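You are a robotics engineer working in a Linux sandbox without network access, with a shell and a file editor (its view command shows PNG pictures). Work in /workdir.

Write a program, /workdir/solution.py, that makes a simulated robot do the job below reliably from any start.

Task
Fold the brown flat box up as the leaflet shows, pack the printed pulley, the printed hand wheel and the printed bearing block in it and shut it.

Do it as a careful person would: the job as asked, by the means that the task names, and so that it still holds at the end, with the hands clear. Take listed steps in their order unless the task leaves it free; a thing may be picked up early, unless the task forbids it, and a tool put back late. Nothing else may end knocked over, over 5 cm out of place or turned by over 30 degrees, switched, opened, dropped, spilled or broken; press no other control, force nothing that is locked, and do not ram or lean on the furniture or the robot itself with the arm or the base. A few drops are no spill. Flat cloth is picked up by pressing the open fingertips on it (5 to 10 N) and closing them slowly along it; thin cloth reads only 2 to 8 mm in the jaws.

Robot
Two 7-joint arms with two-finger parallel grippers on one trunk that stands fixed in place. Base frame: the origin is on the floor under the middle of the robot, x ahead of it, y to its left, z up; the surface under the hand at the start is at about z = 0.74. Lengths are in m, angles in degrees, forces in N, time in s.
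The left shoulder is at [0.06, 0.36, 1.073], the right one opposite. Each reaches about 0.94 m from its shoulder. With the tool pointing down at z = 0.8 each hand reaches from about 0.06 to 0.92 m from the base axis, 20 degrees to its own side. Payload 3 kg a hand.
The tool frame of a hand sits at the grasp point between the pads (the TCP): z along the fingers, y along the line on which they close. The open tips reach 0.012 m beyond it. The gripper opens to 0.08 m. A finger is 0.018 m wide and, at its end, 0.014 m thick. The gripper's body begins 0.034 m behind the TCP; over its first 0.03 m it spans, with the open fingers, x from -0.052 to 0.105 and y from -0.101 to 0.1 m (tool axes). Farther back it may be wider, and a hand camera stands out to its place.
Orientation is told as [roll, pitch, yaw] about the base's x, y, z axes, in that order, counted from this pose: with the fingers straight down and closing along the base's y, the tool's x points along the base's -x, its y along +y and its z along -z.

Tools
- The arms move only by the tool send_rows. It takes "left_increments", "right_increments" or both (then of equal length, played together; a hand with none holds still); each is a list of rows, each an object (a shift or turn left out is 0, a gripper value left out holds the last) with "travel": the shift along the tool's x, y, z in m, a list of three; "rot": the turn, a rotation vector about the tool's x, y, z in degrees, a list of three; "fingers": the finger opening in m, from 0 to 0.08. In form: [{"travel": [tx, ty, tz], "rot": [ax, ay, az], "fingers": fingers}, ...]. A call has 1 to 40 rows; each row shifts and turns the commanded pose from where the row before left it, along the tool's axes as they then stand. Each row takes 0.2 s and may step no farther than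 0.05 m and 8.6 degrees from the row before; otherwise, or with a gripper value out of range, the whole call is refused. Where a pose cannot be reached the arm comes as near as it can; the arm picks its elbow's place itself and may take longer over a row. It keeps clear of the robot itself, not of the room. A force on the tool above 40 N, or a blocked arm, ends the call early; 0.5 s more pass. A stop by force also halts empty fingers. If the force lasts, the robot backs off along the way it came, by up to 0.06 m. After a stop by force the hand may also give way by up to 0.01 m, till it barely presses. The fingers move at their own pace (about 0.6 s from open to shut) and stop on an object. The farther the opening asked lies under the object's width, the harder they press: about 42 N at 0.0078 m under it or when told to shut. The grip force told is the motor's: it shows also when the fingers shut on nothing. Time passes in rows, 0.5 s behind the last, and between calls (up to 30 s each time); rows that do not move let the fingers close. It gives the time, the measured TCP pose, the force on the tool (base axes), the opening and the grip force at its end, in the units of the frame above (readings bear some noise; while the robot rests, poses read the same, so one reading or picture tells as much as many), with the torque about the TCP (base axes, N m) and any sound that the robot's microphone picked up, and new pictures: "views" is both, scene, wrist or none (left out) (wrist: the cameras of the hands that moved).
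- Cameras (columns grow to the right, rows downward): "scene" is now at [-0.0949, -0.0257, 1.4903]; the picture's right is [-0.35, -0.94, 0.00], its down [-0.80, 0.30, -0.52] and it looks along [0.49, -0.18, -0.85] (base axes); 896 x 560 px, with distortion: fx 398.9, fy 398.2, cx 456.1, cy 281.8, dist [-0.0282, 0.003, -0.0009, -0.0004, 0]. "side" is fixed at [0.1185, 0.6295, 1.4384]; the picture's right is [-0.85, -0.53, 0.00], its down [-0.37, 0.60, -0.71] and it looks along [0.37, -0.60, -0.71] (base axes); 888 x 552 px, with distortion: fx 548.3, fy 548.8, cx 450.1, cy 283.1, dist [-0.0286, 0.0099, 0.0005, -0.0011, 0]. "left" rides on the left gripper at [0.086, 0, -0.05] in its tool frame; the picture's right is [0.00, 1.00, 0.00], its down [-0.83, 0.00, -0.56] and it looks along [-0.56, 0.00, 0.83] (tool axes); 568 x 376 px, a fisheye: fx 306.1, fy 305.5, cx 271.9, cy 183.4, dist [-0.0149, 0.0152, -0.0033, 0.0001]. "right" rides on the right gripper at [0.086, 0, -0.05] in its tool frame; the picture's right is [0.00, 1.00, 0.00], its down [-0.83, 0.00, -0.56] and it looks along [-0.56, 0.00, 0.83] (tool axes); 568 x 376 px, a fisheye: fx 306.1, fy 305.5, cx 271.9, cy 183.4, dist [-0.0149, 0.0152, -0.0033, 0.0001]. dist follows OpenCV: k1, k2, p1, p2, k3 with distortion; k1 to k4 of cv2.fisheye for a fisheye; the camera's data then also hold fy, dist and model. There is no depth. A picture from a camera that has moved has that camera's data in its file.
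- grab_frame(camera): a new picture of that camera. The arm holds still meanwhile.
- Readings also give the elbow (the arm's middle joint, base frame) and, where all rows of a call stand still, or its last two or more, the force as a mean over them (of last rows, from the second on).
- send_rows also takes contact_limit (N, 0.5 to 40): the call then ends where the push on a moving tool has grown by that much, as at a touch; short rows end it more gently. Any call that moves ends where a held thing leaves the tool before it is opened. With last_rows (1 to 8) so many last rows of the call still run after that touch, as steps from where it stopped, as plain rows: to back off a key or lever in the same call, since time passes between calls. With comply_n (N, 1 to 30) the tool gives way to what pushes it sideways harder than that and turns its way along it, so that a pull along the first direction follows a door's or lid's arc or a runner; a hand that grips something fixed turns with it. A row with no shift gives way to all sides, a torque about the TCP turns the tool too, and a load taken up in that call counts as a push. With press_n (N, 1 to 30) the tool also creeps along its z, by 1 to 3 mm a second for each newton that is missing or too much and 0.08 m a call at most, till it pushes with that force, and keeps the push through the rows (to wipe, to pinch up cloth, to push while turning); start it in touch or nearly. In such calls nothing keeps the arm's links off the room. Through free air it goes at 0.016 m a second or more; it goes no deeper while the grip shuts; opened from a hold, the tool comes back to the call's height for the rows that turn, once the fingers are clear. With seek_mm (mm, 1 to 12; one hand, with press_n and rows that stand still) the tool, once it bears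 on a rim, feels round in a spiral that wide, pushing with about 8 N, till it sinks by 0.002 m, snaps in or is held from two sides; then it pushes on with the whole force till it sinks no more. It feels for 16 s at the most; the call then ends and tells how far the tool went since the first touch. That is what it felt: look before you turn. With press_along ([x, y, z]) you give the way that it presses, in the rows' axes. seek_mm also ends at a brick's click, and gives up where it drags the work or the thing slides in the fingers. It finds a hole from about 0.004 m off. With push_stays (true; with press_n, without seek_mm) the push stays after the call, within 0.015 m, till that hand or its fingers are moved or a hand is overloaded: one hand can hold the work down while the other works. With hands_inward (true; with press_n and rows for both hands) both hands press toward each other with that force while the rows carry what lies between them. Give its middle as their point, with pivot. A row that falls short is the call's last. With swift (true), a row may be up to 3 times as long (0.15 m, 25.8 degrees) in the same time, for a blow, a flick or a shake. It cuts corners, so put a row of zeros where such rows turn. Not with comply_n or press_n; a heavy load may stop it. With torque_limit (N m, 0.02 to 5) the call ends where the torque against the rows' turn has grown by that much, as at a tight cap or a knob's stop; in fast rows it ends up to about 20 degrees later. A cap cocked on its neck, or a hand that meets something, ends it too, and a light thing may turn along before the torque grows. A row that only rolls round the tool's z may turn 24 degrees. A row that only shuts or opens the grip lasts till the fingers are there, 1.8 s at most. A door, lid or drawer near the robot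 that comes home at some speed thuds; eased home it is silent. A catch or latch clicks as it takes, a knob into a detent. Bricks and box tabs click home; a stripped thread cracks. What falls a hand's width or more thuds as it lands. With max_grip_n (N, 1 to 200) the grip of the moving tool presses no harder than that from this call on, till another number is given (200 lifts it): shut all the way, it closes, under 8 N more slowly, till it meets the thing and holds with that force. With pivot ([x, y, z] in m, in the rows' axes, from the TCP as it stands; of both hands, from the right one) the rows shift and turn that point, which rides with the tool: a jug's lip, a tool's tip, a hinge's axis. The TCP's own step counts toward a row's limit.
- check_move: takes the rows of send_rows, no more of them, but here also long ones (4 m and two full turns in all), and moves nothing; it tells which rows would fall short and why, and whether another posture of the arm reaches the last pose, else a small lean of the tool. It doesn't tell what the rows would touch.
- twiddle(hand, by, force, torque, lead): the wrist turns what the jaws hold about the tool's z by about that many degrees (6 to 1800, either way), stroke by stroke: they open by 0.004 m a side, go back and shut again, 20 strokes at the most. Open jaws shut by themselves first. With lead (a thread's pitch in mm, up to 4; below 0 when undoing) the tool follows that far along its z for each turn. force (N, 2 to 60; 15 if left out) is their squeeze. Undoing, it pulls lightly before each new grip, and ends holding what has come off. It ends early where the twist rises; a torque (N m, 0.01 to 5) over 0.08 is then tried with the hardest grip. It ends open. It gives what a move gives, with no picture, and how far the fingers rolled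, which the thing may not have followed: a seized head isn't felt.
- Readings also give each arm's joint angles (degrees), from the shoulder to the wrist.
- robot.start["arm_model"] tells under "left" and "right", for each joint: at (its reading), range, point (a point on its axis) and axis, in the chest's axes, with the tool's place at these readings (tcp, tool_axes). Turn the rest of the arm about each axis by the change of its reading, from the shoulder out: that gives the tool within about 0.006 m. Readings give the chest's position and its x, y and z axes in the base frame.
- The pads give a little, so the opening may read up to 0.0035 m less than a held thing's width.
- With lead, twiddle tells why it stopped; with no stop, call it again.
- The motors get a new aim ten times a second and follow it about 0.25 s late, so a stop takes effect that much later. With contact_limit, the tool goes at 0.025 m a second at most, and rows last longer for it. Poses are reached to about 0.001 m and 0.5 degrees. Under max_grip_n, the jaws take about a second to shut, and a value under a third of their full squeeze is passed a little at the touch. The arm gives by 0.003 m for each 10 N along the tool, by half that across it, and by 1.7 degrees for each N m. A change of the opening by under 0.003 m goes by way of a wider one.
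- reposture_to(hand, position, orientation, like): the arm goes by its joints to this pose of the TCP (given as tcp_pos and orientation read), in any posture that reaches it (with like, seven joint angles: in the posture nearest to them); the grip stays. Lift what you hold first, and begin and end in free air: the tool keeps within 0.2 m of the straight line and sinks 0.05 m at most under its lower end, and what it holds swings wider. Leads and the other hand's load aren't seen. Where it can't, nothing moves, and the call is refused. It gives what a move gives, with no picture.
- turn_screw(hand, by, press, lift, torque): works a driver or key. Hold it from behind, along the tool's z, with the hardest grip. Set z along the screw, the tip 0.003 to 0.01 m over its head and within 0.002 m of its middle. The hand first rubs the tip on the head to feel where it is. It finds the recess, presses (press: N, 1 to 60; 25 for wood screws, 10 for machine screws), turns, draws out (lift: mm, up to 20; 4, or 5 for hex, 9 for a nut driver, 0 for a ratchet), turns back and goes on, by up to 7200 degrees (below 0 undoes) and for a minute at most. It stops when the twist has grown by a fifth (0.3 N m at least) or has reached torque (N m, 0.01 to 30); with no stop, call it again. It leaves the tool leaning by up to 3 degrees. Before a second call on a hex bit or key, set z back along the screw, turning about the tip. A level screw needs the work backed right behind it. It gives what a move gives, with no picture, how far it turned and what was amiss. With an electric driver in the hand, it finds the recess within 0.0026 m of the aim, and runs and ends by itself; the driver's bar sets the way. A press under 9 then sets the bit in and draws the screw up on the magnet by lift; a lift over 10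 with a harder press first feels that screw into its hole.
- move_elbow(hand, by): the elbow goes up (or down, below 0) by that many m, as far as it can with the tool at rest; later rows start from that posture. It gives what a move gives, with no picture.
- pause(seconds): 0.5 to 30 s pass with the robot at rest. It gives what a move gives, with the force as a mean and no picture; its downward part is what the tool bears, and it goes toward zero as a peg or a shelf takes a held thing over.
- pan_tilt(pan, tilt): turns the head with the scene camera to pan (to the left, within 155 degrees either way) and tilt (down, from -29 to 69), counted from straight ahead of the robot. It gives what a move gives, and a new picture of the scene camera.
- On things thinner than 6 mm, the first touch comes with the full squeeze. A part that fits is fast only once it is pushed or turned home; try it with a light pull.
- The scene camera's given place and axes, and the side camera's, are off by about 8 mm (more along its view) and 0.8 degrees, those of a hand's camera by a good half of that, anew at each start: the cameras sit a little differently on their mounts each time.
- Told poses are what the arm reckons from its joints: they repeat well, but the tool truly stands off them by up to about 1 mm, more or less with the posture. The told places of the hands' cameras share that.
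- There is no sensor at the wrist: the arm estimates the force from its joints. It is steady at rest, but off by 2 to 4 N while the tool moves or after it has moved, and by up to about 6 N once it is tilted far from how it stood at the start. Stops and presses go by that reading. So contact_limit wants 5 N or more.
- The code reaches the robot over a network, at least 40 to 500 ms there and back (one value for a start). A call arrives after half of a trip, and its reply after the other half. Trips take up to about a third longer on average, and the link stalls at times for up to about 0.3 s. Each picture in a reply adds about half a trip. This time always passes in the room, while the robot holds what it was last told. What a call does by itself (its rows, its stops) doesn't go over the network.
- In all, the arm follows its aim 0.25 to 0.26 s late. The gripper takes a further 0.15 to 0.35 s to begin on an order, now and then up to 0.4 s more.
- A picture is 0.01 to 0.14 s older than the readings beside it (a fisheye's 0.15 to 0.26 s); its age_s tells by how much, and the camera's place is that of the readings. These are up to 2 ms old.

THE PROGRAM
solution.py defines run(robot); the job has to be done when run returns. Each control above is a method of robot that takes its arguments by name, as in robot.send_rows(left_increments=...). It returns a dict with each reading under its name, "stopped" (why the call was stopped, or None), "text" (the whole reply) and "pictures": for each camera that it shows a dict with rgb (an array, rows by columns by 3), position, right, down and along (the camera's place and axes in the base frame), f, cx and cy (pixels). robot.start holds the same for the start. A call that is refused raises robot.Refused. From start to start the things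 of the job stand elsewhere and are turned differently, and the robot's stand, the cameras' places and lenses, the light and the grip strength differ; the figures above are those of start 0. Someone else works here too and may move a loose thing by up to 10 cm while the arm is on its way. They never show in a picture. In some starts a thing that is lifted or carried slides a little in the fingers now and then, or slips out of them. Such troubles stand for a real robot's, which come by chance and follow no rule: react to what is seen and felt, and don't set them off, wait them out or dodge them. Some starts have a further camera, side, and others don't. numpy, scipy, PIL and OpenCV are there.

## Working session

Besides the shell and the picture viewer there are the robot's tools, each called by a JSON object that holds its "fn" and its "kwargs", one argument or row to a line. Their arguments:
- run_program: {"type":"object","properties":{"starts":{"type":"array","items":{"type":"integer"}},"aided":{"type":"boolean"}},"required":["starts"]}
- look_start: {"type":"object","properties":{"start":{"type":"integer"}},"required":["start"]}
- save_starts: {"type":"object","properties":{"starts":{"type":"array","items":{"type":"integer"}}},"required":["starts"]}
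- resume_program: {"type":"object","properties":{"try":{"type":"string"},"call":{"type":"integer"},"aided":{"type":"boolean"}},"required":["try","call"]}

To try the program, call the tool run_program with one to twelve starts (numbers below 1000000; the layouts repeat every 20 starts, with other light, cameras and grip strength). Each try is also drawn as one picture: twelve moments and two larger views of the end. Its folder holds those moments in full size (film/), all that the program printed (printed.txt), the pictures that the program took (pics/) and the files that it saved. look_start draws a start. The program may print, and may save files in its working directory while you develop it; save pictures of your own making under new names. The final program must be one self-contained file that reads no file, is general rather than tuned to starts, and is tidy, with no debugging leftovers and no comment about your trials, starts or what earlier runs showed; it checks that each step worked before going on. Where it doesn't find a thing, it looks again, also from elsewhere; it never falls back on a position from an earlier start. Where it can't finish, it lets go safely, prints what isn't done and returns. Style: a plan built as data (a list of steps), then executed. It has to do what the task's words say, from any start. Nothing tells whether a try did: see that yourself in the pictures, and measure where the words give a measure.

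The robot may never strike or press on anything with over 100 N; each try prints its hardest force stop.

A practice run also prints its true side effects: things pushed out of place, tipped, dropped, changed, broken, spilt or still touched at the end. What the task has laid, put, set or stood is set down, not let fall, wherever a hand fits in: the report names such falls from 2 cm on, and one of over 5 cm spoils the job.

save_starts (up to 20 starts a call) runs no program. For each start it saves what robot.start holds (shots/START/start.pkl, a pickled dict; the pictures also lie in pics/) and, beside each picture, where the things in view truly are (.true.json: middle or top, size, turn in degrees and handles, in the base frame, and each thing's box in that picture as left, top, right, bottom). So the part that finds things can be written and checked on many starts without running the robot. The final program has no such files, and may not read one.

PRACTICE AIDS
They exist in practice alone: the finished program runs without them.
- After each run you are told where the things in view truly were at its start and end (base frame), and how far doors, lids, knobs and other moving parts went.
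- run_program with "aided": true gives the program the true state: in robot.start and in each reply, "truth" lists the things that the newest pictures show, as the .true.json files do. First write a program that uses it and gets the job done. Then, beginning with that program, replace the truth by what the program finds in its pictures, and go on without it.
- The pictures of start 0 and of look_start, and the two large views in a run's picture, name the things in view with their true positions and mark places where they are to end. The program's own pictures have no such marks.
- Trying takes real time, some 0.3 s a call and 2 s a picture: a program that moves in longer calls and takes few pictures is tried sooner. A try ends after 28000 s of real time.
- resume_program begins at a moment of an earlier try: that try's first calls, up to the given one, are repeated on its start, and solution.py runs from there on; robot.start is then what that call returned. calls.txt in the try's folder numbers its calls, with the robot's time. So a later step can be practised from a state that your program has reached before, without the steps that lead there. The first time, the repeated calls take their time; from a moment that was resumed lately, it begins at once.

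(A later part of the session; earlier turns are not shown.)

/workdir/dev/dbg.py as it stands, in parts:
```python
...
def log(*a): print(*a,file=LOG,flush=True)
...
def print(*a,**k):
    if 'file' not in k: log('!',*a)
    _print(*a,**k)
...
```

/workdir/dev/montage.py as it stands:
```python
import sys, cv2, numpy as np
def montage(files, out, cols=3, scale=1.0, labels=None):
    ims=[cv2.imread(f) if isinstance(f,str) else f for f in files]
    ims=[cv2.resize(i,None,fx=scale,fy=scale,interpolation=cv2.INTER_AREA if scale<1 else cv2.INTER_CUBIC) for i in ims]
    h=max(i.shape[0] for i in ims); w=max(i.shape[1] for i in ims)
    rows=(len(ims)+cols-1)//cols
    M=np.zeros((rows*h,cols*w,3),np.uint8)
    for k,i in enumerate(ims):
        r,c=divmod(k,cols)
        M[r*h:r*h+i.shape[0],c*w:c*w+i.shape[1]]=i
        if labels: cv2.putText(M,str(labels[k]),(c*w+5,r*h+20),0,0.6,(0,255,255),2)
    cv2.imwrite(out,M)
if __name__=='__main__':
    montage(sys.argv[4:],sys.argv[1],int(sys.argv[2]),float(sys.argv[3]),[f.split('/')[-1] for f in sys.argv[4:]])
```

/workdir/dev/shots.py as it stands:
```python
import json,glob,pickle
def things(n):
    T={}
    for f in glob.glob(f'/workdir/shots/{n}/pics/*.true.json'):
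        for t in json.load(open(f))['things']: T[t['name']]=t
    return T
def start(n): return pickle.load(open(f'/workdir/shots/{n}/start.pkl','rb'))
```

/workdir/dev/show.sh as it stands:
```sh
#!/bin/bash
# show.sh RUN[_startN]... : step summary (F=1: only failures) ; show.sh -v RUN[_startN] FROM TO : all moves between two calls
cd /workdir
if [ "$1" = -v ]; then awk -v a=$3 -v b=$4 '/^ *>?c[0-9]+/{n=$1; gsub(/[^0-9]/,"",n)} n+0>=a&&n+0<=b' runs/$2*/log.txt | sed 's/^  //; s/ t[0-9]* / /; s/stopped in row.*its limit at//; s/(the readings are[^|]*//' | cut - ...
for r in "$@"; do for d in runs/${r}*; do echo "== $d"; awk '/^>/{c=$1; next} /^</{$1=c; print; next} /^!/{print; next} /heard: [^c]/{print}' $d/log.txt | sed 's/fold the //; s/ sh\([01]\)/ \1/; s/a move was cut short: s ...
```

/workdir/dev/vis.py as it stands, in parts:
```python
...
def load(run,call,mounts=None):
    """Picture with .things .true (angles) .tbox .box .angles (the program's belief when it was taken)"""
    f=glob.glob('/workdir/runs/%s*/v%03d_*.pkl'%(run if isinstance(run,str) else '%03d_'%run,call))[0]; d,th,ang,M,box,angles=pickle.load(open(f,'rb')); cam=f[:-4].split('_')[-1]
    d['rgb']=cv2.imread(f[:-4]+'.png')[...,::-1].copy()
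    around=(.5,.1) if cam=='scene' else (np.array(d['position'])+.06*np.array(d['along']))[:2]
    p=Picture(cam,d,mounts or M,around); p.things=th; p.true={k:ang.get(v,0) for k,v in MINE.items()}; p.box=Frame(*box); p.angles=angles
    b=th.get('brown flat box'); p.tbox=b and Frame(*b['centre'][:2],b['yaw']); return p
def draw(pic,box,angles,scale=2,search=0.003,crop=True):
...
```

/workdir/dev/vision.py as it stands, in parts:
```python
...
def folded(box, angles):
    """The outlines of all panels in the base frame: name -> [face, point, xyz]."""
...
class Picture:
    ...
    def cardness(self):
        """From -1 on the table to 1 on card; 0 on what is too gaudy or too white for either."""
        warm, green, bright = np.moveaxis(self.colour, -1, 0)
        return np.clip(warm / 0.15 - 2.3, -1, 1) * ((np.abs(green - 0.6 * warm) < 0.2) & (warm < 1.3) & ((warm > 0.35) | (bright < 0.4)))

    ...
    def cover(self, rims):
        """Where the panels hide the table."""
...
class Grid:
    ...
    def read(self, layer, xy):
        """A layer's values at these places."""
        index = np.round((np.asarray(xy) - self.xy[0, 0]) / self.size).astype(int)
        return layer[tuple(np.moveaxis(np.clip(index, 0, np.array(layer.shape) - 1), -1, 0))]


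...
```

```bash
cd /workdir && for s in 43 48 49 61 64 66 70 78; do grep -E "^ +c[0-9]+ t[0-9]+ shut R" runs/055_start$s/log.txt | head -2 | tail -1 | cut -c1-150; grep -E "^< .*flap in" runs/055_start$s/log.txt | tail -1; done; for s in 22 40 45 57 43 48 49 47; do grep -E "^ +c[0-9]+ t[0-9]+ shut R" runs/054_start$s/log.txt | head -2 | tail -1 | cut -c1-150; done; dev/show.sh 055_start78
```

```text
  c503 t901 shut R[-0.1 -80.2 59.2] e[1.9 2.1 6.6] F[-1 2 21]  | 
< ok fold the flap in sh0.93 (0.471 -0.010 0) err[-1 -0] -0.0 Lfe=82/90 Rfe=83/90 Lbe=82/87 top=83/89 flap=64/64
  c625 t1267 shut R[-0.2 -81.6 59.3] e[1.8 0.7 6.7] F[5 2 21]  | box=[-2 1 1] y-0 t1
< ok fold the flap in sh0.91 (0.473 -0.009 0) err[-2 1] -0.5 Lfe=82/90 Rfe=83/90 Lbe=81/87 flap=66/65
  c501 t878 shut R[-0.6 -82.1 59.4] e[1.4 0.2 6.8] F[3 3 21]  | 
< ok fold the flap in sh0.93 (0.471 -0.010 1) err[-1 -0] -0.7 Lfe=83/90 Rfe=83/90 top=97/89 in=95/90 flap=66/65
  c495 t1021 shut R[0.3 -81.6 59.2] e[2.4 0.5 6.6] F[0 2 17]  | box=[-2 0 1] y-0 t0
< ok fold the flap in sh0.94 (0.472 -0.069 0) err[-2 0] -0.5 Lfe=83/90 Lbe=80/88 top=81/90 flap=63/64
  c492 t866 shut R[0.3 -81.8 59.1] e[2.4 0.3 6.5] F[-1 3 19]  | box=[0 -1 1] y-0 t0
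< ok fold the flap in sh0.94 (0.470 -0.070 0) err[0 -1] -0.0 Lfe=82/90 Rfe=84/90 Lbe=82/88 top=82/89 flap=65/65
  c506 t989 shut R[0.4 -81.3 59.1] e[2.5 0.8 6.5] F[1 1 19]  | 
< ok fold the flap in sh0.93 (0.473 -0.061 0) err[-2 -1] -0.5 Lfe=83/90 Rfe=83/90 Lbe=80/88 flap=65/65
  c486 t899 shut R[0.5 -81.7 59.4] e[2.5 0.6 6.8] F[2 3 21]  | 
< ok fold the flap in sh0.94 (0.472 -0.009 1) err[-3 -1] -0.7 Lfe=83/90 Rfe=83/90 Lbe=80/87 flap=64/64
  c494 t872 shut R[-2.8 -80.8 54.7] e[-0.8 1.5 2.1] F[0 0 7]  | box=[-2 -5 1] y-1 t0 in=91 top=88
< ok fold the flap in sh0.93 (0.471 -0.010 1) err[-2 -1] -0.6 Lfe=84/90 Lbe=80/88 top=80/87 flap=65/65
  c463 t863 shut R[0.1 -80.6 59.2] e[2.1 1.7 6.6] F[-1 1 20]  | box=[-2 -1 1] y-0 t0 in=90 top=89
  c495 t933 shut R[0.4 -81.1 59.2] e[2.5 0.9 6.6] F[1 3 20]  | box=[-1 -1 1] y-0 t0
  c497 t958 shut R[0.7 -81.2 58.9] e[2.8 0.8 6.3] F[3 1 17]  | box=[0 1 1] y-0 t0
  c473 t984 shut R[-0.3 -81.4 59.1] e[1.8 0.7 6.5] F[1 4 18]  | box=[-4 0 1] y-1 t0
== runs/055_start78
>c0 ok find the flat box 0.71 (0.399 0.238 7) err[-1 -2] -0.5
>c17 ok near side up 0.82 (0.398 0.236 9) err[-0 -1] -0.7 Ls=84/84
>c60 ok make room for the far side 0.97 (0.461 0.160 0) err[-0 -1] -0.2
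>c77 ok far side up 0.96 (0.455 0.162 5) err[-0 -2] -0.3 Rs=85/84
>c122 ok make room for the ears 0.95 (0.455 0.162 5) err[-0 -2] -0.3
>c130 ok near front ear in 0.95 (0.455 0.161 6) err[-0 -1] -0.7 Lfe=79/88
>c151 ok far front ear in 0.91 (0.453 0.161 6) err[-0 -1] -0.6 Lfe=79/88 Rfe=90/88
>c172 ok near back ear in 0.89 (0.451 0.161 6) err[-1 -1] -0.5 Lfe=79/88 Lbe=80/88
>c193 ok far back ear in 0.88 (0.451 0.161 5) err[-1 -2] -0.5 Lfe=79/88 Lbe=80/88 Rbe=91/88
>c214 ok raise the front wall 0.88 (0.450 0.161 6) err[0 -1] -0.6 Lfe=79/88 Lbe=80/88
>c246 ok roll the front wall over and lock it 0.96 (0.449 0.162 6) err[-0 -1] -0.1 Lbe=80/88
>c290 ok pack the pulley 0.97 (0.450 0.162 6) err[-1 -0] 0.0 Lbe=80/88 part [-42 28] true [-41 27 13]
>c308 ok pack the hand wheel 0.97 (0.450 0.162 6) err[-1 -0] -0.0 Lbe=80/88 part [41 29] true [38 27 13]
>c326 ok pack the bearing block 0.97 (0.450 0.162 6) err[-1 -1] -0.0 Lbe=80/88 part [-1 -29] true [-2 -30 13]
>c344 ok make room for the wings 0.94 (0.471 -0.069 1) err[-2 -2] -0.7 Lfe=84/90 Lbe=80/88 top=81/87
>c359 ok far wing in 0.91 (0.476 -0.069 2) err[-2 -2] -0.3 Lfe=84/90 Lbe=80/88 top=81/87 Rw=94/93
>c393 ok near wing in 0.90 (0.494 -0.070 6) err[-1 -1] -0.5 Lfe=83/90 Lbe=80/88 top=81/87 Lw=102/93
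>c443 ok make room for the lid 0.93 (0.471 -0.009 1) err[-2 -2] -0.6 Lfe=83/90 Lbe=80/88 top=80/87
>c458 ok flap in 0.93 (0.471 -0.010 1) err[-2 -1] -0.6 Lfe=84/90 Lbe=80/88 top=80/87 flap=65/65
>c491 FAIL raise the back wall and shut the lid 0.98 (0.472 -0.006 1) err[-2 -2] -0.8 Lfe=84/90 Lbe=80/87 top=80/88
>c520 FAIL raise the back wall and shut the lid 0.99 (0.476 -0.003 1) err[-2 -1] -0.0 Lfe=84/90 Lbe=80/87 top=79/88
>c549 FAIL raise the back wall and shut the lid 1.00 (0.475 -0.014 1) err[-2 -0] -0.0 Lbe=81/89 top=79/90
>c578 FAIL raise the back wall and shut the lid 1.00 (0.475 -0.019 1) err[-2 0] -0.1 Lbe=81/89 top=79/90
>c599 FAIL raise the back wall and shut the lid 0.99 (0.476 -0.025 1) err[-3 1] -0.3 Lbe=81/89 top=79/90 Rw=94/88
! Not done: raise the back wall and shut the lid
```

```bash
cd /workdir && dev/show.sh 055_start47 | head -24; python3 - <<'P'
import pickle,glob,numpy as np
for f in sorted(glob.glob('runs/055_start47/v*_scene.pkl'))[:40]:
    d,th,ang,m,b,a=pickle.load(open(f,'rb'))
    print(f[-14:-4],np.round(b,3),{k[8:]:np.round(t['centre'][:2],3).tolist()+[round(t.get('yaw',0))] for k,t in th.items() if k.startswith('printed')})
P
```

```text
== runs/055_start47
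>c0 ok find the flat box 0.88 (0.399 0.258 2) err[-1 -0] -0.0
>c16 ok near side up 0.83 (0.399 0.257 5) err[-0 -0] -0.8 Ls=85/85
>c56 ok make room for the far side 0.84 (0.371 0.201 1) err[-1 -1] -0.6
>c71 ok far side up 0.75 (0.366 0.201 4) err[-1 -1] -0.2 Rs=86/85
>c115 ok make room for the ears 0.83 (0.431 0.221 1) err[-1 -1] -0.6
>c130 ok near front ear in 0.83 (0.430 0.220 1) err[-0 -1] -0.7 Lfe=81/88
>c153 ok far front ear in 0.84 (0.430 0.220 1) err[-1 -1] -0.9 Lfe=81/88 Rfe=83/88
>c175 ok near back ear in 0.86 (0.431 0.219 1) err[-2 -1] -0.2 Lfe=81/88 Lbe=80/88
>c197 ok far back ear in 0.86 (0.431 0.218 1) err[-2 -1] -0.8 Lfe=81/88 Lbe=80/88 Rbe=90/89
! raise the front wall:  row 13 (right hand):  at 43 N (the readings are from after the stop); the commanded pose is now the measured one
>c218 FAIL raise the front wall 0.86 (0.431 0.219 1) err[-0 -1] -0.7 Lfe=81/88 Lbe=80/88
! raise the front wall:  row 13 (right hand):  at 40 N (the readings are from after the stop); the commanded pose is now the measured one
>c238 FAIL raise the front wall 0.83 (0.433 0.219 1) err[-0 -1] -0.7 Lfe=81/88 Lbe=80/88
! raise the front wall:  row 13 (right hand):  at 41 N (the readings are from after the stop); the commanded pose is now the measured one
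>c256 FAIL raise the front wall 0.83 (0.434 0.219 1) err[-1 -1] -0.8 Lfe=81/88 Lbe=80/88
! raise the front wall:  row 14 (right hand):  at 41 N (the readings are from after the stop); the commanded pose is now the measured one
>c272 FAIL raise the front wall 0.82 (0.436 0.220 1) err[-0 -1] -0.0 Lfe=81/88 Lbe=80/88
! raise the front wall:  row 12 (right hand):  at 40 N (the readings are from after the stop); the commanded pose is now the measured one
>c291 FAIL raise the front wall 0.83 (0.438 0.221 1) err[-0 -1] -0.1 Lfe=81/88 Lbe=80/88
! Not done: raise the front wall; roll the front wall over and lock it; pack the pulley; pack the hand wheel; pack the bearing block; make room for th
v005_scene [0. 0. 0.] {'pulley': [0.32, -0.148, 18], 'hand wheel': [0.402, -0.069, 58], 'bearing block': [0.503, -0.024, -43]}
v016_scene [0. 0. 0.] {'pulley': [0.32, -0.148, 18], 'hand wheel': [0.402, -0.069, 58], 'bearing block': [0.503, -0.024, -43]}
v018_scene [0.399 0.258 2.012] {'pulley': [0.32, -0.148, 18], 'hand wheel': [0.402, -0.069, 58], 'bearing block': [0.503, -0.024, -43]}
v051_scene [0.399 0.258 2.012] {'pulley': [0.32, -0.148, 18], 'hand wheel': [0.402, -0.069, 58], 'bearing block': [0.503, -0.024, -43]}
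v056_scene [0.399 0.258 2.012] {'pulley': [0.32, -0.148, 18], 'hand wheel': [0.402, -0.069, 58], 'bearing block': [0.503, -0.024, -43]}
v058_scene [0.399 0.257 4.772] {'pulley': [0.32, -0.148, 18], 'hand wheel': [0.402, -0.069, 58], 'bearing block': [0.503, -0.024, -43]}
v066_scene [0.37 0.2  0.  ] {'pulley': [0.32, -0.148, 18], 'hand wheel': [0.402, -0.069, 58], 'bearing block': [0.503, -0.024, -43]}
v071_scene [0.37 0.2  0.  ] {'pulley': [0.32, -0.148, 18], 'hand wheel': [0.402, -0.069, 58], 'bearing block': [0.503, -0.024, -43]}
v073_scene [0.371 0.201 0.593] {'pulley': [0.32, -0.148, 18], 'hand wheel': [0.402, -0.069, 58], 'bearing block': [0.503, -0.024, -43]}
v110_scene [0.371 0.201 0.593] {'pulley': [0.32, -0.148, 18], 'hand wheel': [0.402, -0.069, 58], 'bearing block': [0.503, -0.024, -43]}
v115_scene [0.371 0.201 0.593] {'pulley': [0.32, -0.148, 18], 'hand wheel': [0.402, -0.069, 58], 'bearing block': [0.503, -0.024, -43]}
v117_scene [0.366 0.201 4.244] {'pulley': [0.32, -0.148, 18], 'hand wheel': [0.402, -0.069, 58], 'bearing block': [0.503, -0.024, -43]}
v125_scene [0.43 0.22 0.  ] {'pulley': [0.32, -0.148, 18], 'hand wheel': [0.402, -0.069, 58], 'bearing block': [0.503, -0.024, -43]}
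v130_scene [0.43 0.22 0.  ] {'pulley': [0.32, -0.148, 18], 'hand wheel': [0.402, -0.069, 58], 'bearing block': [0.503, -0.024, -43]}
v133_scene [0.431 0.221 0.569] {'pulley': [0.32, -0.148, 18], 'hand wheel': [0.402, -0.069, 58], 'bearing block': [0.503, -0.024, -43]}
v147_scene [0.431 0.221 0.569] {'pulley': [0.32, -0.148, 18], 'hand wheel': [0.402, -0.069, 58], 'bearing block': [0.503, -0.024, -43]}
v153_scene [0.431 0.221 0.569] {'pulley': [0.32, -0.148, 18], 'hand wheel': [0.402, -0.069, 58], 'bearing block': [0.503, -0.024, -43]}
v156_scene [0.43  0.22  0.728] {'pulley': [0.32, -0.148, 18], 'hand wheel': [0.402, -0.069, 58], 'bearing block': [0.503, -0.024, -43]}
v170_scene [0.43  0.22  0.728] {'pulley': [0.32, -0.148, 18], 'hand wheel': [0.402, -0.069, 58], 'bearing block': [0.503, -0.024, -43]}
v175_scene [0.43  0.22  0.728] {'pulley': [0.32, -0.148, 18], 'hand wheel': [0.402, -0.069, 58], 'bearing block': [0.503, -0.024, -43]}
v178_scene [0.43 0.22 0.88] {'pulley': [0.32, -0.148, 18], 'hand wheel': [0.402, -0.069, 58], 'bearing block': [0.503, -0.024, -43]}
v192_scene [0.43 0.22 0.88] {'pulley': [0.32, -0.148, 18], 'hand wheel': [0.402, -0.069, 58], 'bearing block': [0.503, -0.024, -43]}
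v197_scene [0.43 0.22 0.88] {'pulley': [0.32, -0.148, 18], 'hand wheel': [0.402, -0.069, 58], 'bearing block': [0.503, -0.024, -43]}
v200_scene [0.431 0.219 1.197] {'pulley': [0.32, -0.148, 18], 'hand wheel': [0.402, -0.069, 58], 'bearing block': [0.446, -0.023, -44]}
v213_scene [0.431 0.219 1.197] {'pulley': [0.32, -0.148, 18], 'hand wheel': [0.402, -0.069, 58], 'bearing block': [0.446, -0.023, -44]}
v218_scene [0.431 0.219 1.197] {'pulley': [0.32, -0.148, 18], 'hand wheel': [0.402, -0.069, 58], 'bearing block': [0.446, -0.023, -44]}
v220_scene [0.431 0.218 0.841] {'pulley': [0.32, -0.148, 18], 'hand wheel': [0.402, -0.069, 58], 'bearing block': [0.446, -0.023, -44]}
v233_scene [0.431 0.218 0.841] {'pulley': [0.32, -0.148, 18], 'hand wheel': [0.402, -0.069, 58], 'bearing block': [0.447, -0.022, -45]}
v238_scene [0.431 0.218 0.841] {'pulley': [0.32, -0.148, 18], 'hand wheel': [0.402, -0.069, 58], 'bearing block': [0.447, -0.022, -45]}
v240_scene [0.431 0.219 0.731] {'pulley': [0.32, -0.148, 18], 'hand wheel': [0.402, -0.069, 58], 'bearing block': [0.447, -0.022, -45]}
v251_scene [0.431 0.219 0.731] {'pulley': [0.32, -0.148, 18], 'hand wheel': [0.402, -0.069, 58], 'bearing block': [0.45, -0.022, -45]}
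v256_scene [0.431 0.219 0.731] {'pulley': [0.32, -0.148, 18], 'hand wheel': [0.402, -0.069, 58], 'bearing block': [0.45, -0.022, -45]}
v258_scene [0.433 0.219 0.737] {'pulley': [0.32, -0.148, 18], 'hand wheel': [0.402, -0.069, 58], 'bearing block': [0.45, -0.022, -45]}
v267_scene [0.433 0.219 0.737] {'pulley': [0.32, -0.148, 18], 'hand wheel': [0.402, -0.069, 58], 'bearing block': [0.453, -0.017, -45]}
v272_scene [0.433 0.219 0.737] {'pulley': [0.32, -0.148, 18], 'hand wheel': [0.402, -0.069, 58], 'bearing block': [0.453, -0.017, -45]}
v274_scene [0.434 0.219 0.797] {'pulley': [0.32, -0.148, 18], 'hand wheel': [0.402, -0.069, 58], 'bearing block': [0.453, -0.017, -45]}
v286_scene [0.434 0.219 0.797] {'pulley': [0.32, -0.148, 18], 'hand wheel': [0.402, -0.069, 58], 'bearing block': [0.455, -0.017, -46]}
v291_scene [0.434 0.219 0.797] {'pulley': [0.32, -0.148, 18], 'hand wheel': [0.402, -0.069, 58], 'bearing block': [0.455, -0.017, -46]}
v293_scene [0.436 0.22  1.047] {'pulley': [0.32, -0.148, 18], 'hand wheel': [0.402, -0.069, 58], 'bearing block': [0.455, -0.017, -46]}
v302_scene [0.436 0.22  1.047] {'pulley': [0.32, -0.148, 18], 'hand wheel': [0.402, -0.069, 58], 'bearing block': [0.457, -0.016, -46]}
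```

```bash
cd /workdir && W=200 dev/show.sh -v 055_start47 218 245
```

```text
>c218 raise the front wall J1 [-27 -17]
c219 raise_front L[-36.4 49.3 29.7] e[-1.4 1.3 -0.3] F[-1 1 1] R[0.6 -200.2 60.0] e[0.6 -0.1 0.0] F[-0 2 0]  | box=[-2 -1 1] y-1 t0
c221 pin L[-35.1 48.1 8.7] e[-0.1 0.1 -0.4] F[-1 1 2]  | 
c222 pin L[-34.9 48.0 4.6] e[3.4 -0.2 7.5] F[-2 -2 21]  | box=[-2 -1 0] y-1 t0 fw=0
c223 pin L[-34.9 47.9 4.3] e[4.3 1.2 9.6] F[-2 5 29]  | 
c224 feel_floor R[0.2 -199.7 20.8] e[0.0 0.0 0.0] F[1 0 1] w14.0 STOP  40 N | box=[-1 0 0] y-1 t0
c225 feel_floor L[-34.3 48.4 4.2] e[4.9 1.7 9.5] F[2 5 31]  | box=[-1 -1 0] y-1 t0
c226 feel_floor R[0.7 -199.1 20.6] e[0.7 1.0 14.6] F[-5 -6 37]  | 
c227 feel_floor R[1.4 -198.9 20.3] e[0.0 0.0 0.0] F[1 0 2] STOP  40 N | box=[-1 0 0] y-1 t0
c228 feel_floor L[-32.7 48.7 4.3] e[6.5 2.0 9.6] F[3 6 32]  | 
c229 feel_floor R[2.9 -198.1 20.5] e[0.0 0.0 0.0] F[-0 1 3] STOP  43 N | box=[0 0 0] y-1 t0
! raise the front wall: a move was cut short:  43 N 
c230 let_go L[-31.6 48.8 134.1] e[-0.1 -0.0 -1.6] F[-0 -0 2] R[3.1 -198.6 149.5] e[0.2 -0.5 -1.0] F[1 -0 0]  | 
c231 rest L[123.5 281.1 217.0] e[0.2 0.8 -3.0] F[-2 1 1] R[111.5 -520.4 217.6] e[-0.1 -0.8 -2.4] F[-0 1 2]  | 
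c234 view R[26.4 -122.4 179.5] e[0.1 -0.8 -0.5] F[1 0 0] w79.9  | 
c237 rest R[111.6 -520.6 217.5] e[0.0 -1.1 -2.5] F[1 -0 0]  | 
< FAIL raise the front wall sh0.86 (0.431 0.219 1) err[-0 -1] -0.7 Lfe=81/88 Lbe=80/88
>c238 raise the front wall J1 [-24 -10]
c239 raise_front L[-35.2 48.4 28.2] e[-0.2 0.4 -1.8] F[-2 1 1] R[-0.3 -199.7 59.6] e[-0.3 0.4 -0.4] F[-0 -0 1]  | box=[-0 -1 0] y-1 t0
c241 pin L[-34.7 48.2 9.1] e[0.3 0.2 0.0] F[-0 1 1]  | 
c242 pin L[-34.9 48.2 4.6] e[3.4 -0.0 7.6] F[-1 2 21]  | 
c243 pin L[-34.9 48.2 4.5] e[4.5 0.4 10.0] F[-1 2 28]  | 
c244 feel_floor R[2.7 -198.0 20.8] e[2.7 2.1 14.8] F[-3 -3 35]  | 
c245 feel_floor R[3.7 -197.9 20.7] e[0.0 0.0 0.0] F[-0 0 5] w3.2 STOP  40 N | box=[1 -1 0] y-1 t0
```

```bash
cd /workdir && cat > /tmp/jumps.py <<'P'
import pickle,glob,sys,re,numpy as np
for run in sys.argv[1:]:
  for d in sorted(glob.glob('runs/%s*'%run)):
    steps=[(int(m.group(1)),m.group(2)) for m in re.finditer(r'^>c(\d+) t\d+ (.*) J1',open(d+'/log.txt').read(),re.M)]
    last={}
    for f in sorted(glob.glob(d+'/v*.pkl')):
        dd,th,ang,m,b,a=pickle.load(open(f,'rb')); c=int(re.search(r'/v(\d+)',f).group(1))
        for k,t in th.items():
            if not (k.startswith('printed') or k=='brown flat box' or 'leaf' in k): continue
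            p=np.array(t['centre'][:2])
            if k in last and np.linalg.norm(p-last[k][0])>0.006:
                st=[s for n,s in steps if n<c]; st=st[-1] if st else ''
                if not (k[8:] in st and np.linalg.norm(p-b[:2])<.08) and not ('make room' in st and np.linalg.norm(p-b[:2])<.08) and not (k=='brown flat box' and np.linalg.norm(p-last[k][0])<.02) and not (k!='brown flat box' and np.linalg.norm(p-th['brown flat box']['centre'][:2])<.1):
                    print(d[5:],'c%d-%d'%(last[k][1],c),st,'|',k,np.round(last[k][0],3),'->',np.round(p,3))
            last[k]=(p,c)
P
python3 /tmp/jumps.py 049 054 055; grep -l -i "someone\|moved by" runs/05[45]*/*.txt | head
```

```text
049_start20 c58-66  | brown flat box [0.353 0.003] -> [0.399 0.151]
049_start20 c222-233  | brown flat box [0.391 0.152] -> [0.385 0.207]
049_start20 c240-249  | brown flat box [0.385 0.207] -> [0.381 0.23 ]
049_start25 c58-66  | brown flat box [0.555 0.124] -> [0.489 0.142]
049_start25 c267-275  | printed pulley [ 0.663 -0.203] -> [ 0.66 -0.21]
049_start25 c278-287  | printed pulley [ 0.66 -0.21] -> [ 0.667 -0.209]
049_start31 c57-65  | brown flat box [0.507 0.073] -> [0.46 0.12]
054_start40 c280-284 pack the pulley | printed pulley [ 0.533 -0.24 ] -> [ 0.628 -0.225]
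054_start40 c401-442 fold the near wing in | brown flat box [ 0.424 -0.072] -> [ 0.444 -0.071]
054_start43 c227-243 roll the front wall over and lock it | brown flat box [0.403 0.178] -> [0.4  0.21]
054_start43 c250-269 roll the front wall over and lock it | brown flat box [0.4  0.21] -> [0.396 0.23 ]
054_start43 c289-310 roll the front wall over and lock it | brown flat box [0.395 0.249] -> [0.39  0.293]
054_start45 c231-251 roll the front wall over and lock it | brown flat box [0.476 0.143] -> [0.469 0.202]
054_start48 c238-254 roll the front wall over and lock it | brown flat box [0.395 0.21 ] -> [0.393 0.249]
054_start49 c227-243 roll the front wall over and lock it | brown flat box [0.366 0.12 ] -> [0.365 0.15 ]
054_start49 c250-268 roll the front wall over and lock it | brown flat box [0.365 0.15 ] -> [0.362 0.174]
055_start43 c404-447 fold the near wing in | brown flat box [ 0.433 -0.07 ] -> [ 0.456 -0.072]
055_start47 c197-200 fold the far back ear in | printed bearing block [ 0.503 -0.024] -> [ 0.446 -0.023]
055_start48 c184-192 make room for the far side | printed pulley [ 0.322 -0.022] -> [ 0.295 -0.022]
055_start49 c311-314 pack the hand wheel | printed hand wheel [ 0.494 -0.201] -> [ 0.533 -0.163]
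055_start61 c405-439 fold the near wing in | brown flat box [ 0.474 -0.07 ] -> [ 0.494 -0.071]
055_start66 c402-450 fold the near wing in | brown flat box [ 0.424 -0.069] -> [ 0.445 -0.07 ]
055_start70 c397-430 fold the near wing in | brown flat box [ 0.476 -0.07 ] -> [ 0.497 -0.069]
```

```bash
cd /workdir && cat dev/vis.py; cat /tmp/l3.py; dev/show.sh 055_start75 | head -20; ls runs/055_start75 | grep -E "v(18|19)[0-9].*png"
```

```text
"""offline helpers"""
import sys,pickle,glob,json,time; sys.path.insert(0,'/workdir/dev')
exec(''.join(open('/workdir/dev/'+f).read() for f in('core.py','vision.py','steps.py')))
from shots import *
from montage import montage
MINE={'far side':'Rs','near side':'Ls','far back ear':'Rbe','near back ear':'Lbe','far front ear':'Rfe','near front ear':'Lfe','front':'fw','top':'top','inner':'in','back':'bw','lid':'lid','flap':'flap','far wing':'Rw','near wing':'Lw'}
def load(run,call,mounts=None):
    """Picture with .things .true (angles) .tbox .box .angles (the program's belief when it was taken)"""
    f=glob.glob('/workdir/runs/%s*/v%03d_*.pkl'%(run if isinstance(run,str) else '%03d_'%run,call))[0]; d,th,ang,M,box,angles=pickle.load(open(f,'rb')); cam=f[:-4].split('_')[-1]
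    d['rgb']=cv2.imread(f[:-4]+'.png')[...,::-1].copy()
    around=(.5,.1) if cam=='scene' else (np.array(d['position'])+.06*np.array(d['along']))[:2]
    p=Picture(cam,d,mounts or M,around); p.things=th; p.true={k:ang.get(v,0) for k,v in MINE.items()}; p.box=Frame(*box); p.angles=angles
    b=th.get('brown flat box'); p.tbox=b and Frame(*b['centre'][:2],b['yaw']); return p
def draw(pic,box,angles,scale=2,search=0.003,crop=True):
    im=cv2.resize(pic.data['rgb'][...,::-1],None,fx=scale,fy=scale,interpolation=cv2.INTER_CUBIC); rims=folded(box,angles)
    for r in rims.values():
        for u in pic.project(r[1]): cv2.circle(im,tuple(np.round((u+.5)*scale-.5).astype(int)),0,(255,0,0),-1)
    idx,n,e,_=pic.edges(rims,search); P=np.concatenate(list(rims.values()),1); u=pic.project(P[idx]); d=e-(u*n).sum(1)
    for q,dd in zip(u+n*d[:,None],d): cv2.circle(im,tuple(np.round((q+.5)*scale-.5).astype(int)),1,(0,255,0) if abs(dd)<1.2 else (0,0,255),-1)
    if crop:
        a=pic.project(P[0]); lo=np.maximum(a.min(0)-25,0)*scale; hi=(a.max(0)+25)*scale; im=im[int(lo[1]):int(hi[1]),int(lo[0]):int(hi[0])]
    return im
def new_mounts(): return {'scene':np.zeros(6),'right':np.zeros(6),'left':np.zeros(6)}
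def fm(m): return '[%s | %s]'%(' '.join('%.1f'%x for x in m[:3]*1000),' '.join('%.2f'%x for x in np.degrees(m[3:])))
exec(open('/tmp/l2.py').read().split("rng=np.random")[0])
rolled[:]=[{'front': f, 'top': t, 'inner': i} for t, i in ((90, 90), (50, 0), (25, 0),(0,0), (50, 40)) for f in range(90, -1, -10)]
rng=np.random.default_rng(0); E=[]
for run in sys.argv[1:]:
    d=glob.glob('/workdir/runs/%s*'%run)[0]; L=open(d+'/log.txt').read()
    steps=[(int(m.group(1)),m.group(2)) for m in re.finditer(r'^>c(\d+) t\d+ (.*) J1',L,re.M)]+[(9999,'')]
    sc=sorted(int(f.split('/v')[-1][:3]) for f in glob.glob(d+'/v*_scene.pkl')); rc=sorted(int(f.split('/v')[-1][:3]) for f in glob.glob(d+'/v*_right.pkl'))
    for (c,name),(c2,_) in zip(steps[1:],steps[2:]):
        k=[x for x in sc if c<x<=c2]
        if not k: continue
        p=load(run,k[-1]); t=p.tbox; sh=shapes_for(name)
        if not t: continue
        a=rng.uniform(0,360); near=Frame(*(t.xy+rng.uniform(0,.11)*np.array([cosd(a),sind(a)])),t.yaw+rng.uniform(-20,20)); t0=time.time()
        box,shape=search_box(p,near,.15,25,p.angles,sh)
        box,_,_=fit_box([p],box,{**p.angles,**shape},{n:12 for n in shape},searches=(.03,0.02,0.012,0.006))
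        box,ang,share=recognise([p],box,p.angles,sh); s1=share
        r=[x for x in rc if k[-1]<x<=c2]
        if r and 'pack' not in name: box,ang,share=recognise([p,load(run,r[0],p.mounts)],box,p.angles,sh)
        e=t.local(box.xy)*1000; E.append((*e,box.yaw-t.yaw,share,time.time()-t0))
        bad=max([abs(ang[n]-p.true[n]) for n in shape]+[0])
        if np.abs(e).max()>4 or abs(box.yaw-t.yaw)>1.2 or min(s1,share)<.62 or bad>10: print(run,k[-1],name[:24],e.round(),round(box.yaw-t.yaw,1),round(s1,2),round(share,2),{n:(round(ang[n]),round(p.true[n])) for n in shape})
E=np.array(E); print(len(E),'median',np.median(np.abs(E),0).round(2),'max',np.abs(E).max(0).round(2))
== runs/055_start75
>c0 ok find the flat box 0.74 (0.529 0.220 29) err[-1 2] 0.1
>c17 ok near side up 0.87 (0.529 0.220 31) err[-1 1] -0.2 Ls=83/84
>c61 ok make room for the far side 0.77 (0.458 0.210 0) err[-1 0] -0.2
>c77 ok far side up 0.64 (0.453 0.211 4) err[-1 0] -0.3 Rs=85/83
>c121 ok make room for the ears 0.64 (0.453 0.211 4) err[-1 0] -0.3
>c129 ok near front ear in 0.65 (0.454 0.210 5) err[-1 0] 0.3 Lfe=80/88
>c152 ok far front ear in 0.64 (0.454 0.209 5) err[-1 0] -0.1 Lfe=80/88 Rfe=87/89
>c173 FAIL near back ear in 0.65 (0.457 0.209 6) err[-0 0] 0.1 Lfe=80/88 Lbe=10/88
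! near back ear in: the jaws did not close on the card as they should
>c194 FAIL near back ear in 0.63 (0.456 0.208 6) err[-1 0] -0.2 Lfe=80/88 Lbe=10/88
! near back ear in: the jaws did not close on the card as they should
>c212 FAIL near back ear in 0.63 (0.455 0.207 7) err[-1 -0] 0.5 Lfe=80/88 Lbe=10/88
! near back ear in: the jaws did not close on the card as they should
>c230 FAIL near back ear in 0.63 (0.454 0.206 7) err[-0 -0] 0.1 Lfe=80/88 Lbe=10/88
! near back ear in: the jaws did not close on the card as they should
>c248 FAIL near back ear in 0.63 (0.454 0.206 7) err[-1 1] -0.2 Lfe=80/88 Lbe=10/88
! Not done: near back ear in; fold the far back ear in; raise the front wall; roll the front wall over and lock it; pack the pulley; pack the hand whe
v189_scene.png
v192_right.png
v194_scene.png
v197_scene.png
```

```bash
cd /workdir && dev/show.sh 055_start48 | head -14; W=170 dev/show.sh -v 055_start48 17 75 | head -70
```

```text
== runs/055_start48
>c0 ok find the flat box 0.95 (0.474 0.152 -3) err[-0 1] -0.8
! near side up: a panel could not be lifted
>c17 FAIL near side up 0.96 (0.471 0.151 -3) err[0 2] -0.2 Ls=17/22
! near side up: a panel could not be lifted
>c83 FAIL near side up 0.97 (0.474 0.153 -1) err[1 1] -0.9 Ls=7/9
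>c143 ok near side up 0.97 (0.474 0.153 1) err[0 1] -0.2 Ls=83/82
>c182 FAIL make room for the far side 0.88 (0.398 0.181 0) err[1 1] -0.4
>c198 ok make room for the far side 0.89 (0.399 0.211 0) err[0 1] -0.5
>c214 ok far side up 0.79 (0.393 0.211 5) err[1 1] -0.8 Rs=85/85
>c256 ok make room for the ears 0.93 (0.460 0.171 0) err[0 1] -0.5
>c270 ok near front ear in 0.91 (0.459 0.170 1) err[1 1] -0.8 Lfe=81/89
>c291 ok far front ear in 0.91 (0.459 0.170 1) err[1 1] -0.0 Lfe=81/89 Rfe=89/89
>c311 ok near back ear in 0.87 (0.462 0.169 2) err[-0 1] -0.9 Lfe=81/89 Lbe=81/88
>c17 fold the near side up J1 [-25 6]
c18 fold_side L[26.3 43.7 30.5] e[1.3 -1.3 0.5] F[-1 0 1] R[-158.3 -50.1 101.2] e[-0.8 -0.1 1.2] F[1 -2 -1]  | box=[-0 1 0] y-1 t0
c20 pin L[25.2 46.2 11.2] e[0.2 1.2 0.2] F[-1 1 1]  | 
c21 pin L[24.9 46.1 5.9] e[4.7 -0.1 8.5] F[2 -4 19]  | 
c22 pin L[24.8 46.1 5.7] e[6.0 1.2 11.3] F[2 -2 25]  | 
c23 pin L[24.8 46.0 5.7] e[6.4 2.1 11.9] F[0 0 29]  | 
c24 start_panel R[-158.0 -18.2 41.6] e[-0.5 -0.2 1.6] F[3 -0 0]  | 
c25 feel_floor R[-139.9 -18.2 7.6] e[-0.4 -0.2 1.6] F[3 -2 2]  | 
c26 feel_floor R[-139.8 -17.6 3.6] e[-0.3 0.4 2.1] F[2 -2 6]  | 
c27 feel_floor R[-139.7 -18.0 8.5] e[-0.2 0.0 0.5] F[3 1 0]  | 
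c28 feel_rim R[-156.5 -17.1 3.2] e[0.0 0.9 0.2] F[2 0 2]  | 
c29 feel_rim R[-156.8 -18.9 2.2] e[-0.3 -0.9 0.7] F[2 0 2]  | 
c30 feel_rim R[-151.5 -18.3 1.3] e[-0.0 -0.3 -0.2] F[2 1 0]  | 
c31 feel_rim R[-150.7 -18.3 1.7] e[-1.2 -0.3 0.2] F[-0 1 -0]  | 
c32 lift_panel R[-138.3 -17.5 31.8] e[-0.5 -0.5 -0.3] F[2 0 -1]  | Ls=10 box=[1 1 0] y-1 t0
c33 lift_panel R[-159.7 -18.4 28.7] e[-0.2 -0.4 -0.0] F[3 0 -0]  | 
c34 feel_rim R[-156.6 -18.7 1.9] e[-0.1 -0.7 -0.9] F[4 0 -1]  | 
c35 feel_rim R[-157.0 -18.1 2.3] e[-0.5 -0.1 1.0] F[4 -1 -2]  | 
c36 feel_rim R[-151.6 -17.5 2.0] e[-0.1 0.5 0.7] F[1 0 -1]  | 
c37 feel_rim R[-149.9 -17.8 2.3] e[-0.4 0.2 1.0] F[-1 2 0]  | 
c38 feel_rim R[-149.3 -17.8 1.5] e[-1.8 0.2 0.2] F[-4 1 1]  | 
c39 lift_panel R[-137.7 -18.0 30.3] e[-1.3 -1.0 -1.6] F[-2 -1 -5]  | Ls=42 box=[1 1 0] y0 t0
c40 lift_panel R[-159.2 -18.3 29.1] e[0.3 -0.3 0.4] F[3 -0 -1]  | Ls=16
c41 feel_rim R[-156.5 -17.8 2.9] e[-0.0 0.2 0.2] F[1 -1 -1]  | 
c42 feel_rim R[-156.4 -18.7 1.0] e[0.1 -0.7 -0.2] F[1 -0 -0]  | 
c43 feel_rim R[-151.6 -18.4 1.1] e[-0.1 -0.4 -0.1] F[0 1 -1]  | 
c44 feel_rim R[-149.4 -17.7 1.3] e[0.1 0.3 0.1] F[1 0 -0]  | 
c45 feel_rim R[-148.2 -18.6 1.4] e[-0.7 -0.6 0.2] F[-1 0 0]  | 
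c46 feel_rim R[-147.8 -18.6 1.0] e[-2.3 -0.6 -0.2] F[-4 -1 1]  | 
c47 lift_panel R[-136.0 -17.7 29.8] e[-1.1 -0.7 -2.0] F[0 0 -4]  | Ls=44
c48 lift_panel R[-159.2 -18.7 28.8] e[0.3 -0.7 0.1] F[4 1 1]  | Ls=19
c49 feel_rim R[-156.6 -18.0 2.1] e[-0.1 -0.0 -0.6] F[2 -0 2]  | 
c50 feel_rim R[-156.1 -18.2 1.1] e[0.4 -0.2 -0.1] F[2 -0 1]  | 
c51 feel_rim R[-151.5 -18.5 1.7] e[-0.0 -0.5 0.5] F[0 1 0]  | 
c52 feel_rim R[-149.2 -17.9 1.0] e[0.3 0.1 -0.2] F[1 0 -0]  | 
c53 feel_rim R[-148.4 -18.0 1.4] e[-0.9 0.0 0.2] F[-1 -0 1]  | 
c54 feel_rim R[-147.9 -18.0 2.0] e[-2.4 -0.0 0.8] F[-4 1 1]  | Ls=20
c55 lift_panel R[-135.9 -17.6 30.0] e[-0.9 -0.6 -1.8] F[-2 0 -4]  | Ls=44
c56 lift_panel R[-159.4 -18.8 29.0] e[0.1 -0.8 0.3] F[3 -0 1]  | Ls=20
c57 feel_rim R[-156.3 -18.7 2.5] e[0.2 -0.7 -0.1] F[2 -1 -2]  | 
c58 feel_rim R[-156.8 -18.0 0.7] e[-0.3 -0.0 -0.4] F[2 -2 -2]  | 
c59 feel_rim R[-151.7 -17.7 1.3] e[-0.2 0.3 0.2] F[1 -1 -1]  | 
c60 feel_rim R[-149.5 -17.9 1.1] e[-0.0 0.1 -0.0] F[3 2 -1]  | 
c61 feel_rim R[-148.6 -17.7 1.2] e[-1.1 0.3 0.1] F[1 2 -1]  | 
c62 feel_rim R[-148.1 -17.8 1.9] e[-2.6 0.2 0.8] F[-3 3 0]  | 
c63 lift_panel R[-135.7 -17.2 30.2] e[-0.4 -0.1 -1.5] F[-2 -0 -2]  | Ls=45
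c64 lift_panel R[-159.2 -18.4 28.7] e[0.3 -0.4 -0.0] F[3 -1 1]  | Ls=21
c65 feel_rim R[-156.0 -17.9 2.1] e[0.5 0.1 -0.5] F[1 -2 -0]  | 
c66 feel_rim R[-156.3 -18.2 1.4] e[0.2 -0.2 0.3] F[1 -2 0]  | 
c67 feel_rim R[-152.0 -18.0 1.1] e[-0.5 -0.0 -0.0] F[1 -2 0]  | 
c68 feel_rim R[-150.4 -18.7 1.1] e[-0.9 -0.7 -0.0] F[1 -0 -0]  | 
c69 feel_rim R[-148.7 -18.3 0.9] e[-1.2 -0.3 -0.2] F[-1 -0 0]  | 
c70 feel_rim R[-148.2 -18.1 1.6] e[-2.7 -0.1 0.5] F[-5 -3 0]  | 
c71 lift_panel R[-136.0 -17.0 30.7] e[-0.7 -0.0 -1.0] F[-2 -0 -3]  | Ls=44
c72 lift_panel R[-159.7 -18.8 28.7] e[-0.2 -0.8 -0.0] F[2 -1 -0]  | Ls=22
! fold the near side up: a panel could not be lifted
c73 let_go L[20.0 45.3 123.7] e[-4.6 -0.7 -11.9] F[-1 0 -0] R[-159.0 -18.2 157.9] e[0.6 0.6 -0.8] F[1 -1 -3]  | box=[-3 1 0] y0 t0
c74 rest L[53.4 352.4 204.8] e[-2.9 0.9 -15.2] F[-1 0 -0] R[102.2 -447.6 218.7] e[1.4 -0.3 -1.3] F[2 1 -1]  | 
```

```bash
cd /workdir && cat > /tmp/lifts.py <<'P'
import glob,re,sys,numpy as np
OUT={'near side':((-1,0),'Ls'),'far side':((1,0),'Rs'),'raise the front':((0,-1),'fw'),'far wing':((1,0),'Rw'),'near wing':((-1,0),'Lw'),'flap in':((0,1),'flap')}
R={}
for run in sys.argv[1:]:
  for d in sorted(glob.glob('runs/%s*'%run)):
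    ang={}; cur=None; prev=None
    for l in open(d+'/log.txt'):
        if l.startswith('>'): cur=[k for k in OUT if k in l]; cur=cur[0] if cur else None
        if not l.startswith('  c'): continue
        for k,v in re.findall(r'(\w+)=(-?\d+)(?= |$)',l.split('|')[-1]): ang[k]=int(v)
        if 'lift_panel' in l and cur:
            m=re.search(r'e\[(.*?)\] F\[(.*?)\]',l); e=np.array(m.group(1).split(),float); F=np.array(m.group(2).split(),float); o=np.array(OUT[cur][0])
            s=(e[:2]@o,F[:2]@o,F[2],e[2])
            if prev is None: prev=(s,ang.get(OUT[cur][1],0))
            else: R.setdefault(cur,[]).append((prev[1],*prev[0],*s,d[-2:])); prev=None
for k,v in R.items():
    print(k,len(v))
    print('  ',' '.join('%d:%.0f/%.0f'%(a,e/.4+f,e/.4+f-e2/.4-f2) for a,e,f,fz,ez,e2,f2,fz2,ez2,n in sorted(v)))
P
python3 /tmp/lifts.py 054 055; W=170 dev/show.sh -v 055_start48 83 200 | grep -B2 -A2 STOP | head -50
```

```text
near side 32
   7:-1/1 9:-6/0 9:-5/1 9:-1/28 9:-3/1 9:-1/-0 9:-1/3 9:-1/-1 10:-1/2 33:17/18 33:16/18 34:16/18 34:16/18 34:17/17 34:17/20 34:19/20 34:18/22 35:16/19 35:17/21 35:18/19 36:18/20 36:20/22 36:17/19 37:20/22 37:19/18 40:8/11 41:6/11 42:5/9 44:4/5 44:4/8 44:3/8 45:3/7
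far side 18
   32:15/15 32:16/18 32:20/21 33:16/13 33:15/16 33:16/17 33:16/16 33:18/17 33:17/16 33:18/19 33:19/18 34:16/16 34:17/19 34:16/16 34:16/17 34:17/20 35:15/18 35:19/22
raise the front 19
   1:0/0 1:2/1 1:2/0 2:6/9 2:1/0 18:6/7 18:7/11 18:5/10 18:6/9 18:6/7 18:6/6 18:7/8 19:8/6 19:10/12 19:8/6 20:7/8 20:8/8 20:8/8 21:7/6
far wing 14
   9:-0/0 9:2/2 32:17/16 32:17/16 32:17/15 33:16/20 33:15/16 34:16/17 34:16/17 34:16/14 34:16/18 35:19/18 42:8/9 43:9/10
near wing 19
   2:2/2 4:-0/2 5:1/1 8:-0/-2 8:1/2 8:0/1 9:2/1 32:18/20 33:16/18 34:15/17 34:19/18 34:20/24 36:16/18 39:10/15 39:8/10 41:11/11 42:8/7 42:8/10 43:7/8
flap in 12
   35:12/12 35:14/16 36:12/12 36:17/19 36:12/15 36:14/17 36:14/17 36:14/18 36:14/18 36:18/16 37:13/14 37:15/18
c98 lift_panel R[-139.6 -16.9 27.4] e[0.9 0.1 -1.7] F[3 2 -2]  | 
c99 lift_panel R[-158.5 -18.2 27.6] e[1.0 -0.2 -1.1] F[4 1 -0]  | 
c100 feel_rim R[-155.7 -18.0 2.5] e[0.0 0.0 0.0] F[5 2 -1] w14.0 STOP  40 N | box=[10 4 0] y1 t0
c101 feel_rim L[26.3 46.0 5.7] e[7.2 0.9 9.8] F[6 2 28]  | 
c102 feel_rim R[-156.0 -18.4 0.5] e[0.5 -0.4 0.7] F[3 -5 7]  | 
--
c108 feel_rim R[-156.1 -18.1 0.6] e[0.4 -0.1 2.4] F[3 -7 15]  | 
c109 feel_rim R[-155.6 -18.2 0.7] e[-4.1 -0.2 2.5] F[-7 -11 18]  | 
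c110 lift_panel R[-152.3 -17.1 0.5] e[0.0 0.0 0.0] F[1 -1 1] STOP  40 N | 
c111 lift_panel L[26.9 45.9 6.0] e[7.8 0.8 10.1] F[9 -0 28]  | 
c112 lift_panel R[-143.0 -17.3 28.7] e[-0.3 -0.3 -0.1] F[2 0 -2]  | 
--
c117 lift_panel R[-143.1 -17.5 27.2] e[-0.4 -0.5 -1.6] F[2 -1 -2]  | 
c118 lift_panel R[-159.8 -18.4 27.6] e[-0.3 -0.4 -1.1] F[5 1 -1]  | 
c119 feel_rim R[-157.2 -18.1 0.6] e[0.0 0.0 0.0] F[3 0 2] STOP  40 N | 
c120 feel_rim L[27.5 46.4 5.6] e[8.4 1.3 9.6] F[8 1 28]  | 
c121 feel_rim R[-156.5 -18.2 0.4] e[0.0 -0.2 0.8] F[3 -0 4]  | 
--
c124 lift_panel R[-140.9 -16.6 27.4] e[1.0 0.4 -1.3] F[3 -1 -1]  | 
c125 lift_panel R[-158.4 -18.2 26.9] e[1.1 -0.2 -1.8] F[3 0 -1]  | 
c126 feel_rim R[-155.5 -17.9 0.5] e[0.0 0.0 0.0] F[4 -2 -1] STOP  40 N | 
c127 feel_rim L[27.6 46.7 5.6] e[8.5 1.6 9.7] F[8 1 29]  | 
c128 feel_rim R[-156.3 -18.2 0.6] e[0.2 -0.2 1.0] F[6 -0 1]  | 
```

```bash
cd /workdir && cat > /tmp/e75.py <<'P'
exec(open('dev/vis.py').read())
s=load('055_start75',189); r=load('055_start75',192,s.mounts)
print(s.mounts, s.true)
ims=[draw(s,s.tbox,s.true,3),draw(r,s.tbox,s.true,2,crop=False)]
cs=[cv2.resize(((p.cardness()+1)*127).astype(np.uint8),None,fx=1,fy=1) for p in (s,r)]
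h=max(i.shape[0] for i in ims)
top=np.hstack([np.pad(i,((0,h-i.shape[0]),(0,0),(0,0))) for i in ims])
h=max(i.shape[0] for i in cs)
bot=np.hstack([np.pad(i,((0,h-i.shape[0]),(0,0))) for i in cs]); bot=np.dstack([bot]*3)
w=max(top.shape[1],bot.shape[1])
cv2.imwrite('/tmp/a.png',np.vstack([np.pad(i,((0,0),(0,w-i.shape[1]),(0,0))) for i in (top,bot)]))
for p in (s,r):
    print([(a,int((p.cover(folded(s.tbox,{**s.true,'near back ear':a}))*p.cardness()).sum())) for a in range(0,111,10)])
P
python3 /tmp/e75.py
```

```text
{'scene': array([ 0.00174195,  0.00325818,  0.00468624, -0.00979258,  0.00074536,
       -0.00720889]), 'right': array([ 0.00030883, -0.00301073, -0.00433901, -0.00941759,  0.00263921,
       -0.00204743])} {'far side': 83.0, 'near side': 82.1, 'far back ear': -1.1, 'near back ear': 88.3, 'far front ear': 88.9, 'near front ear': 88.3, 'front': 0.2, 'top': -0.0, 'inner': -0.0, 'back': 0.0, 'lid': -0.0, 'flap': 0.2, 'far wing': 0.2, 'near wing': -0.0}
[(0, 18343), (10, 18326), (20, 18325), (30, 18325), (40, 18325), (50, 18325), (60, 18325), (70, 18325), (80, 18325), (90, 18325), (100, 18325), (110, 18325)]
[(0, 86627), (10, 86772), (20, 86764), (30, 86757), (40, 86750), (50, 86746), (60, 86743), (70, 86742), (80, 86740), (90, 86738), (100, 86737), (110, 86735)]
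```

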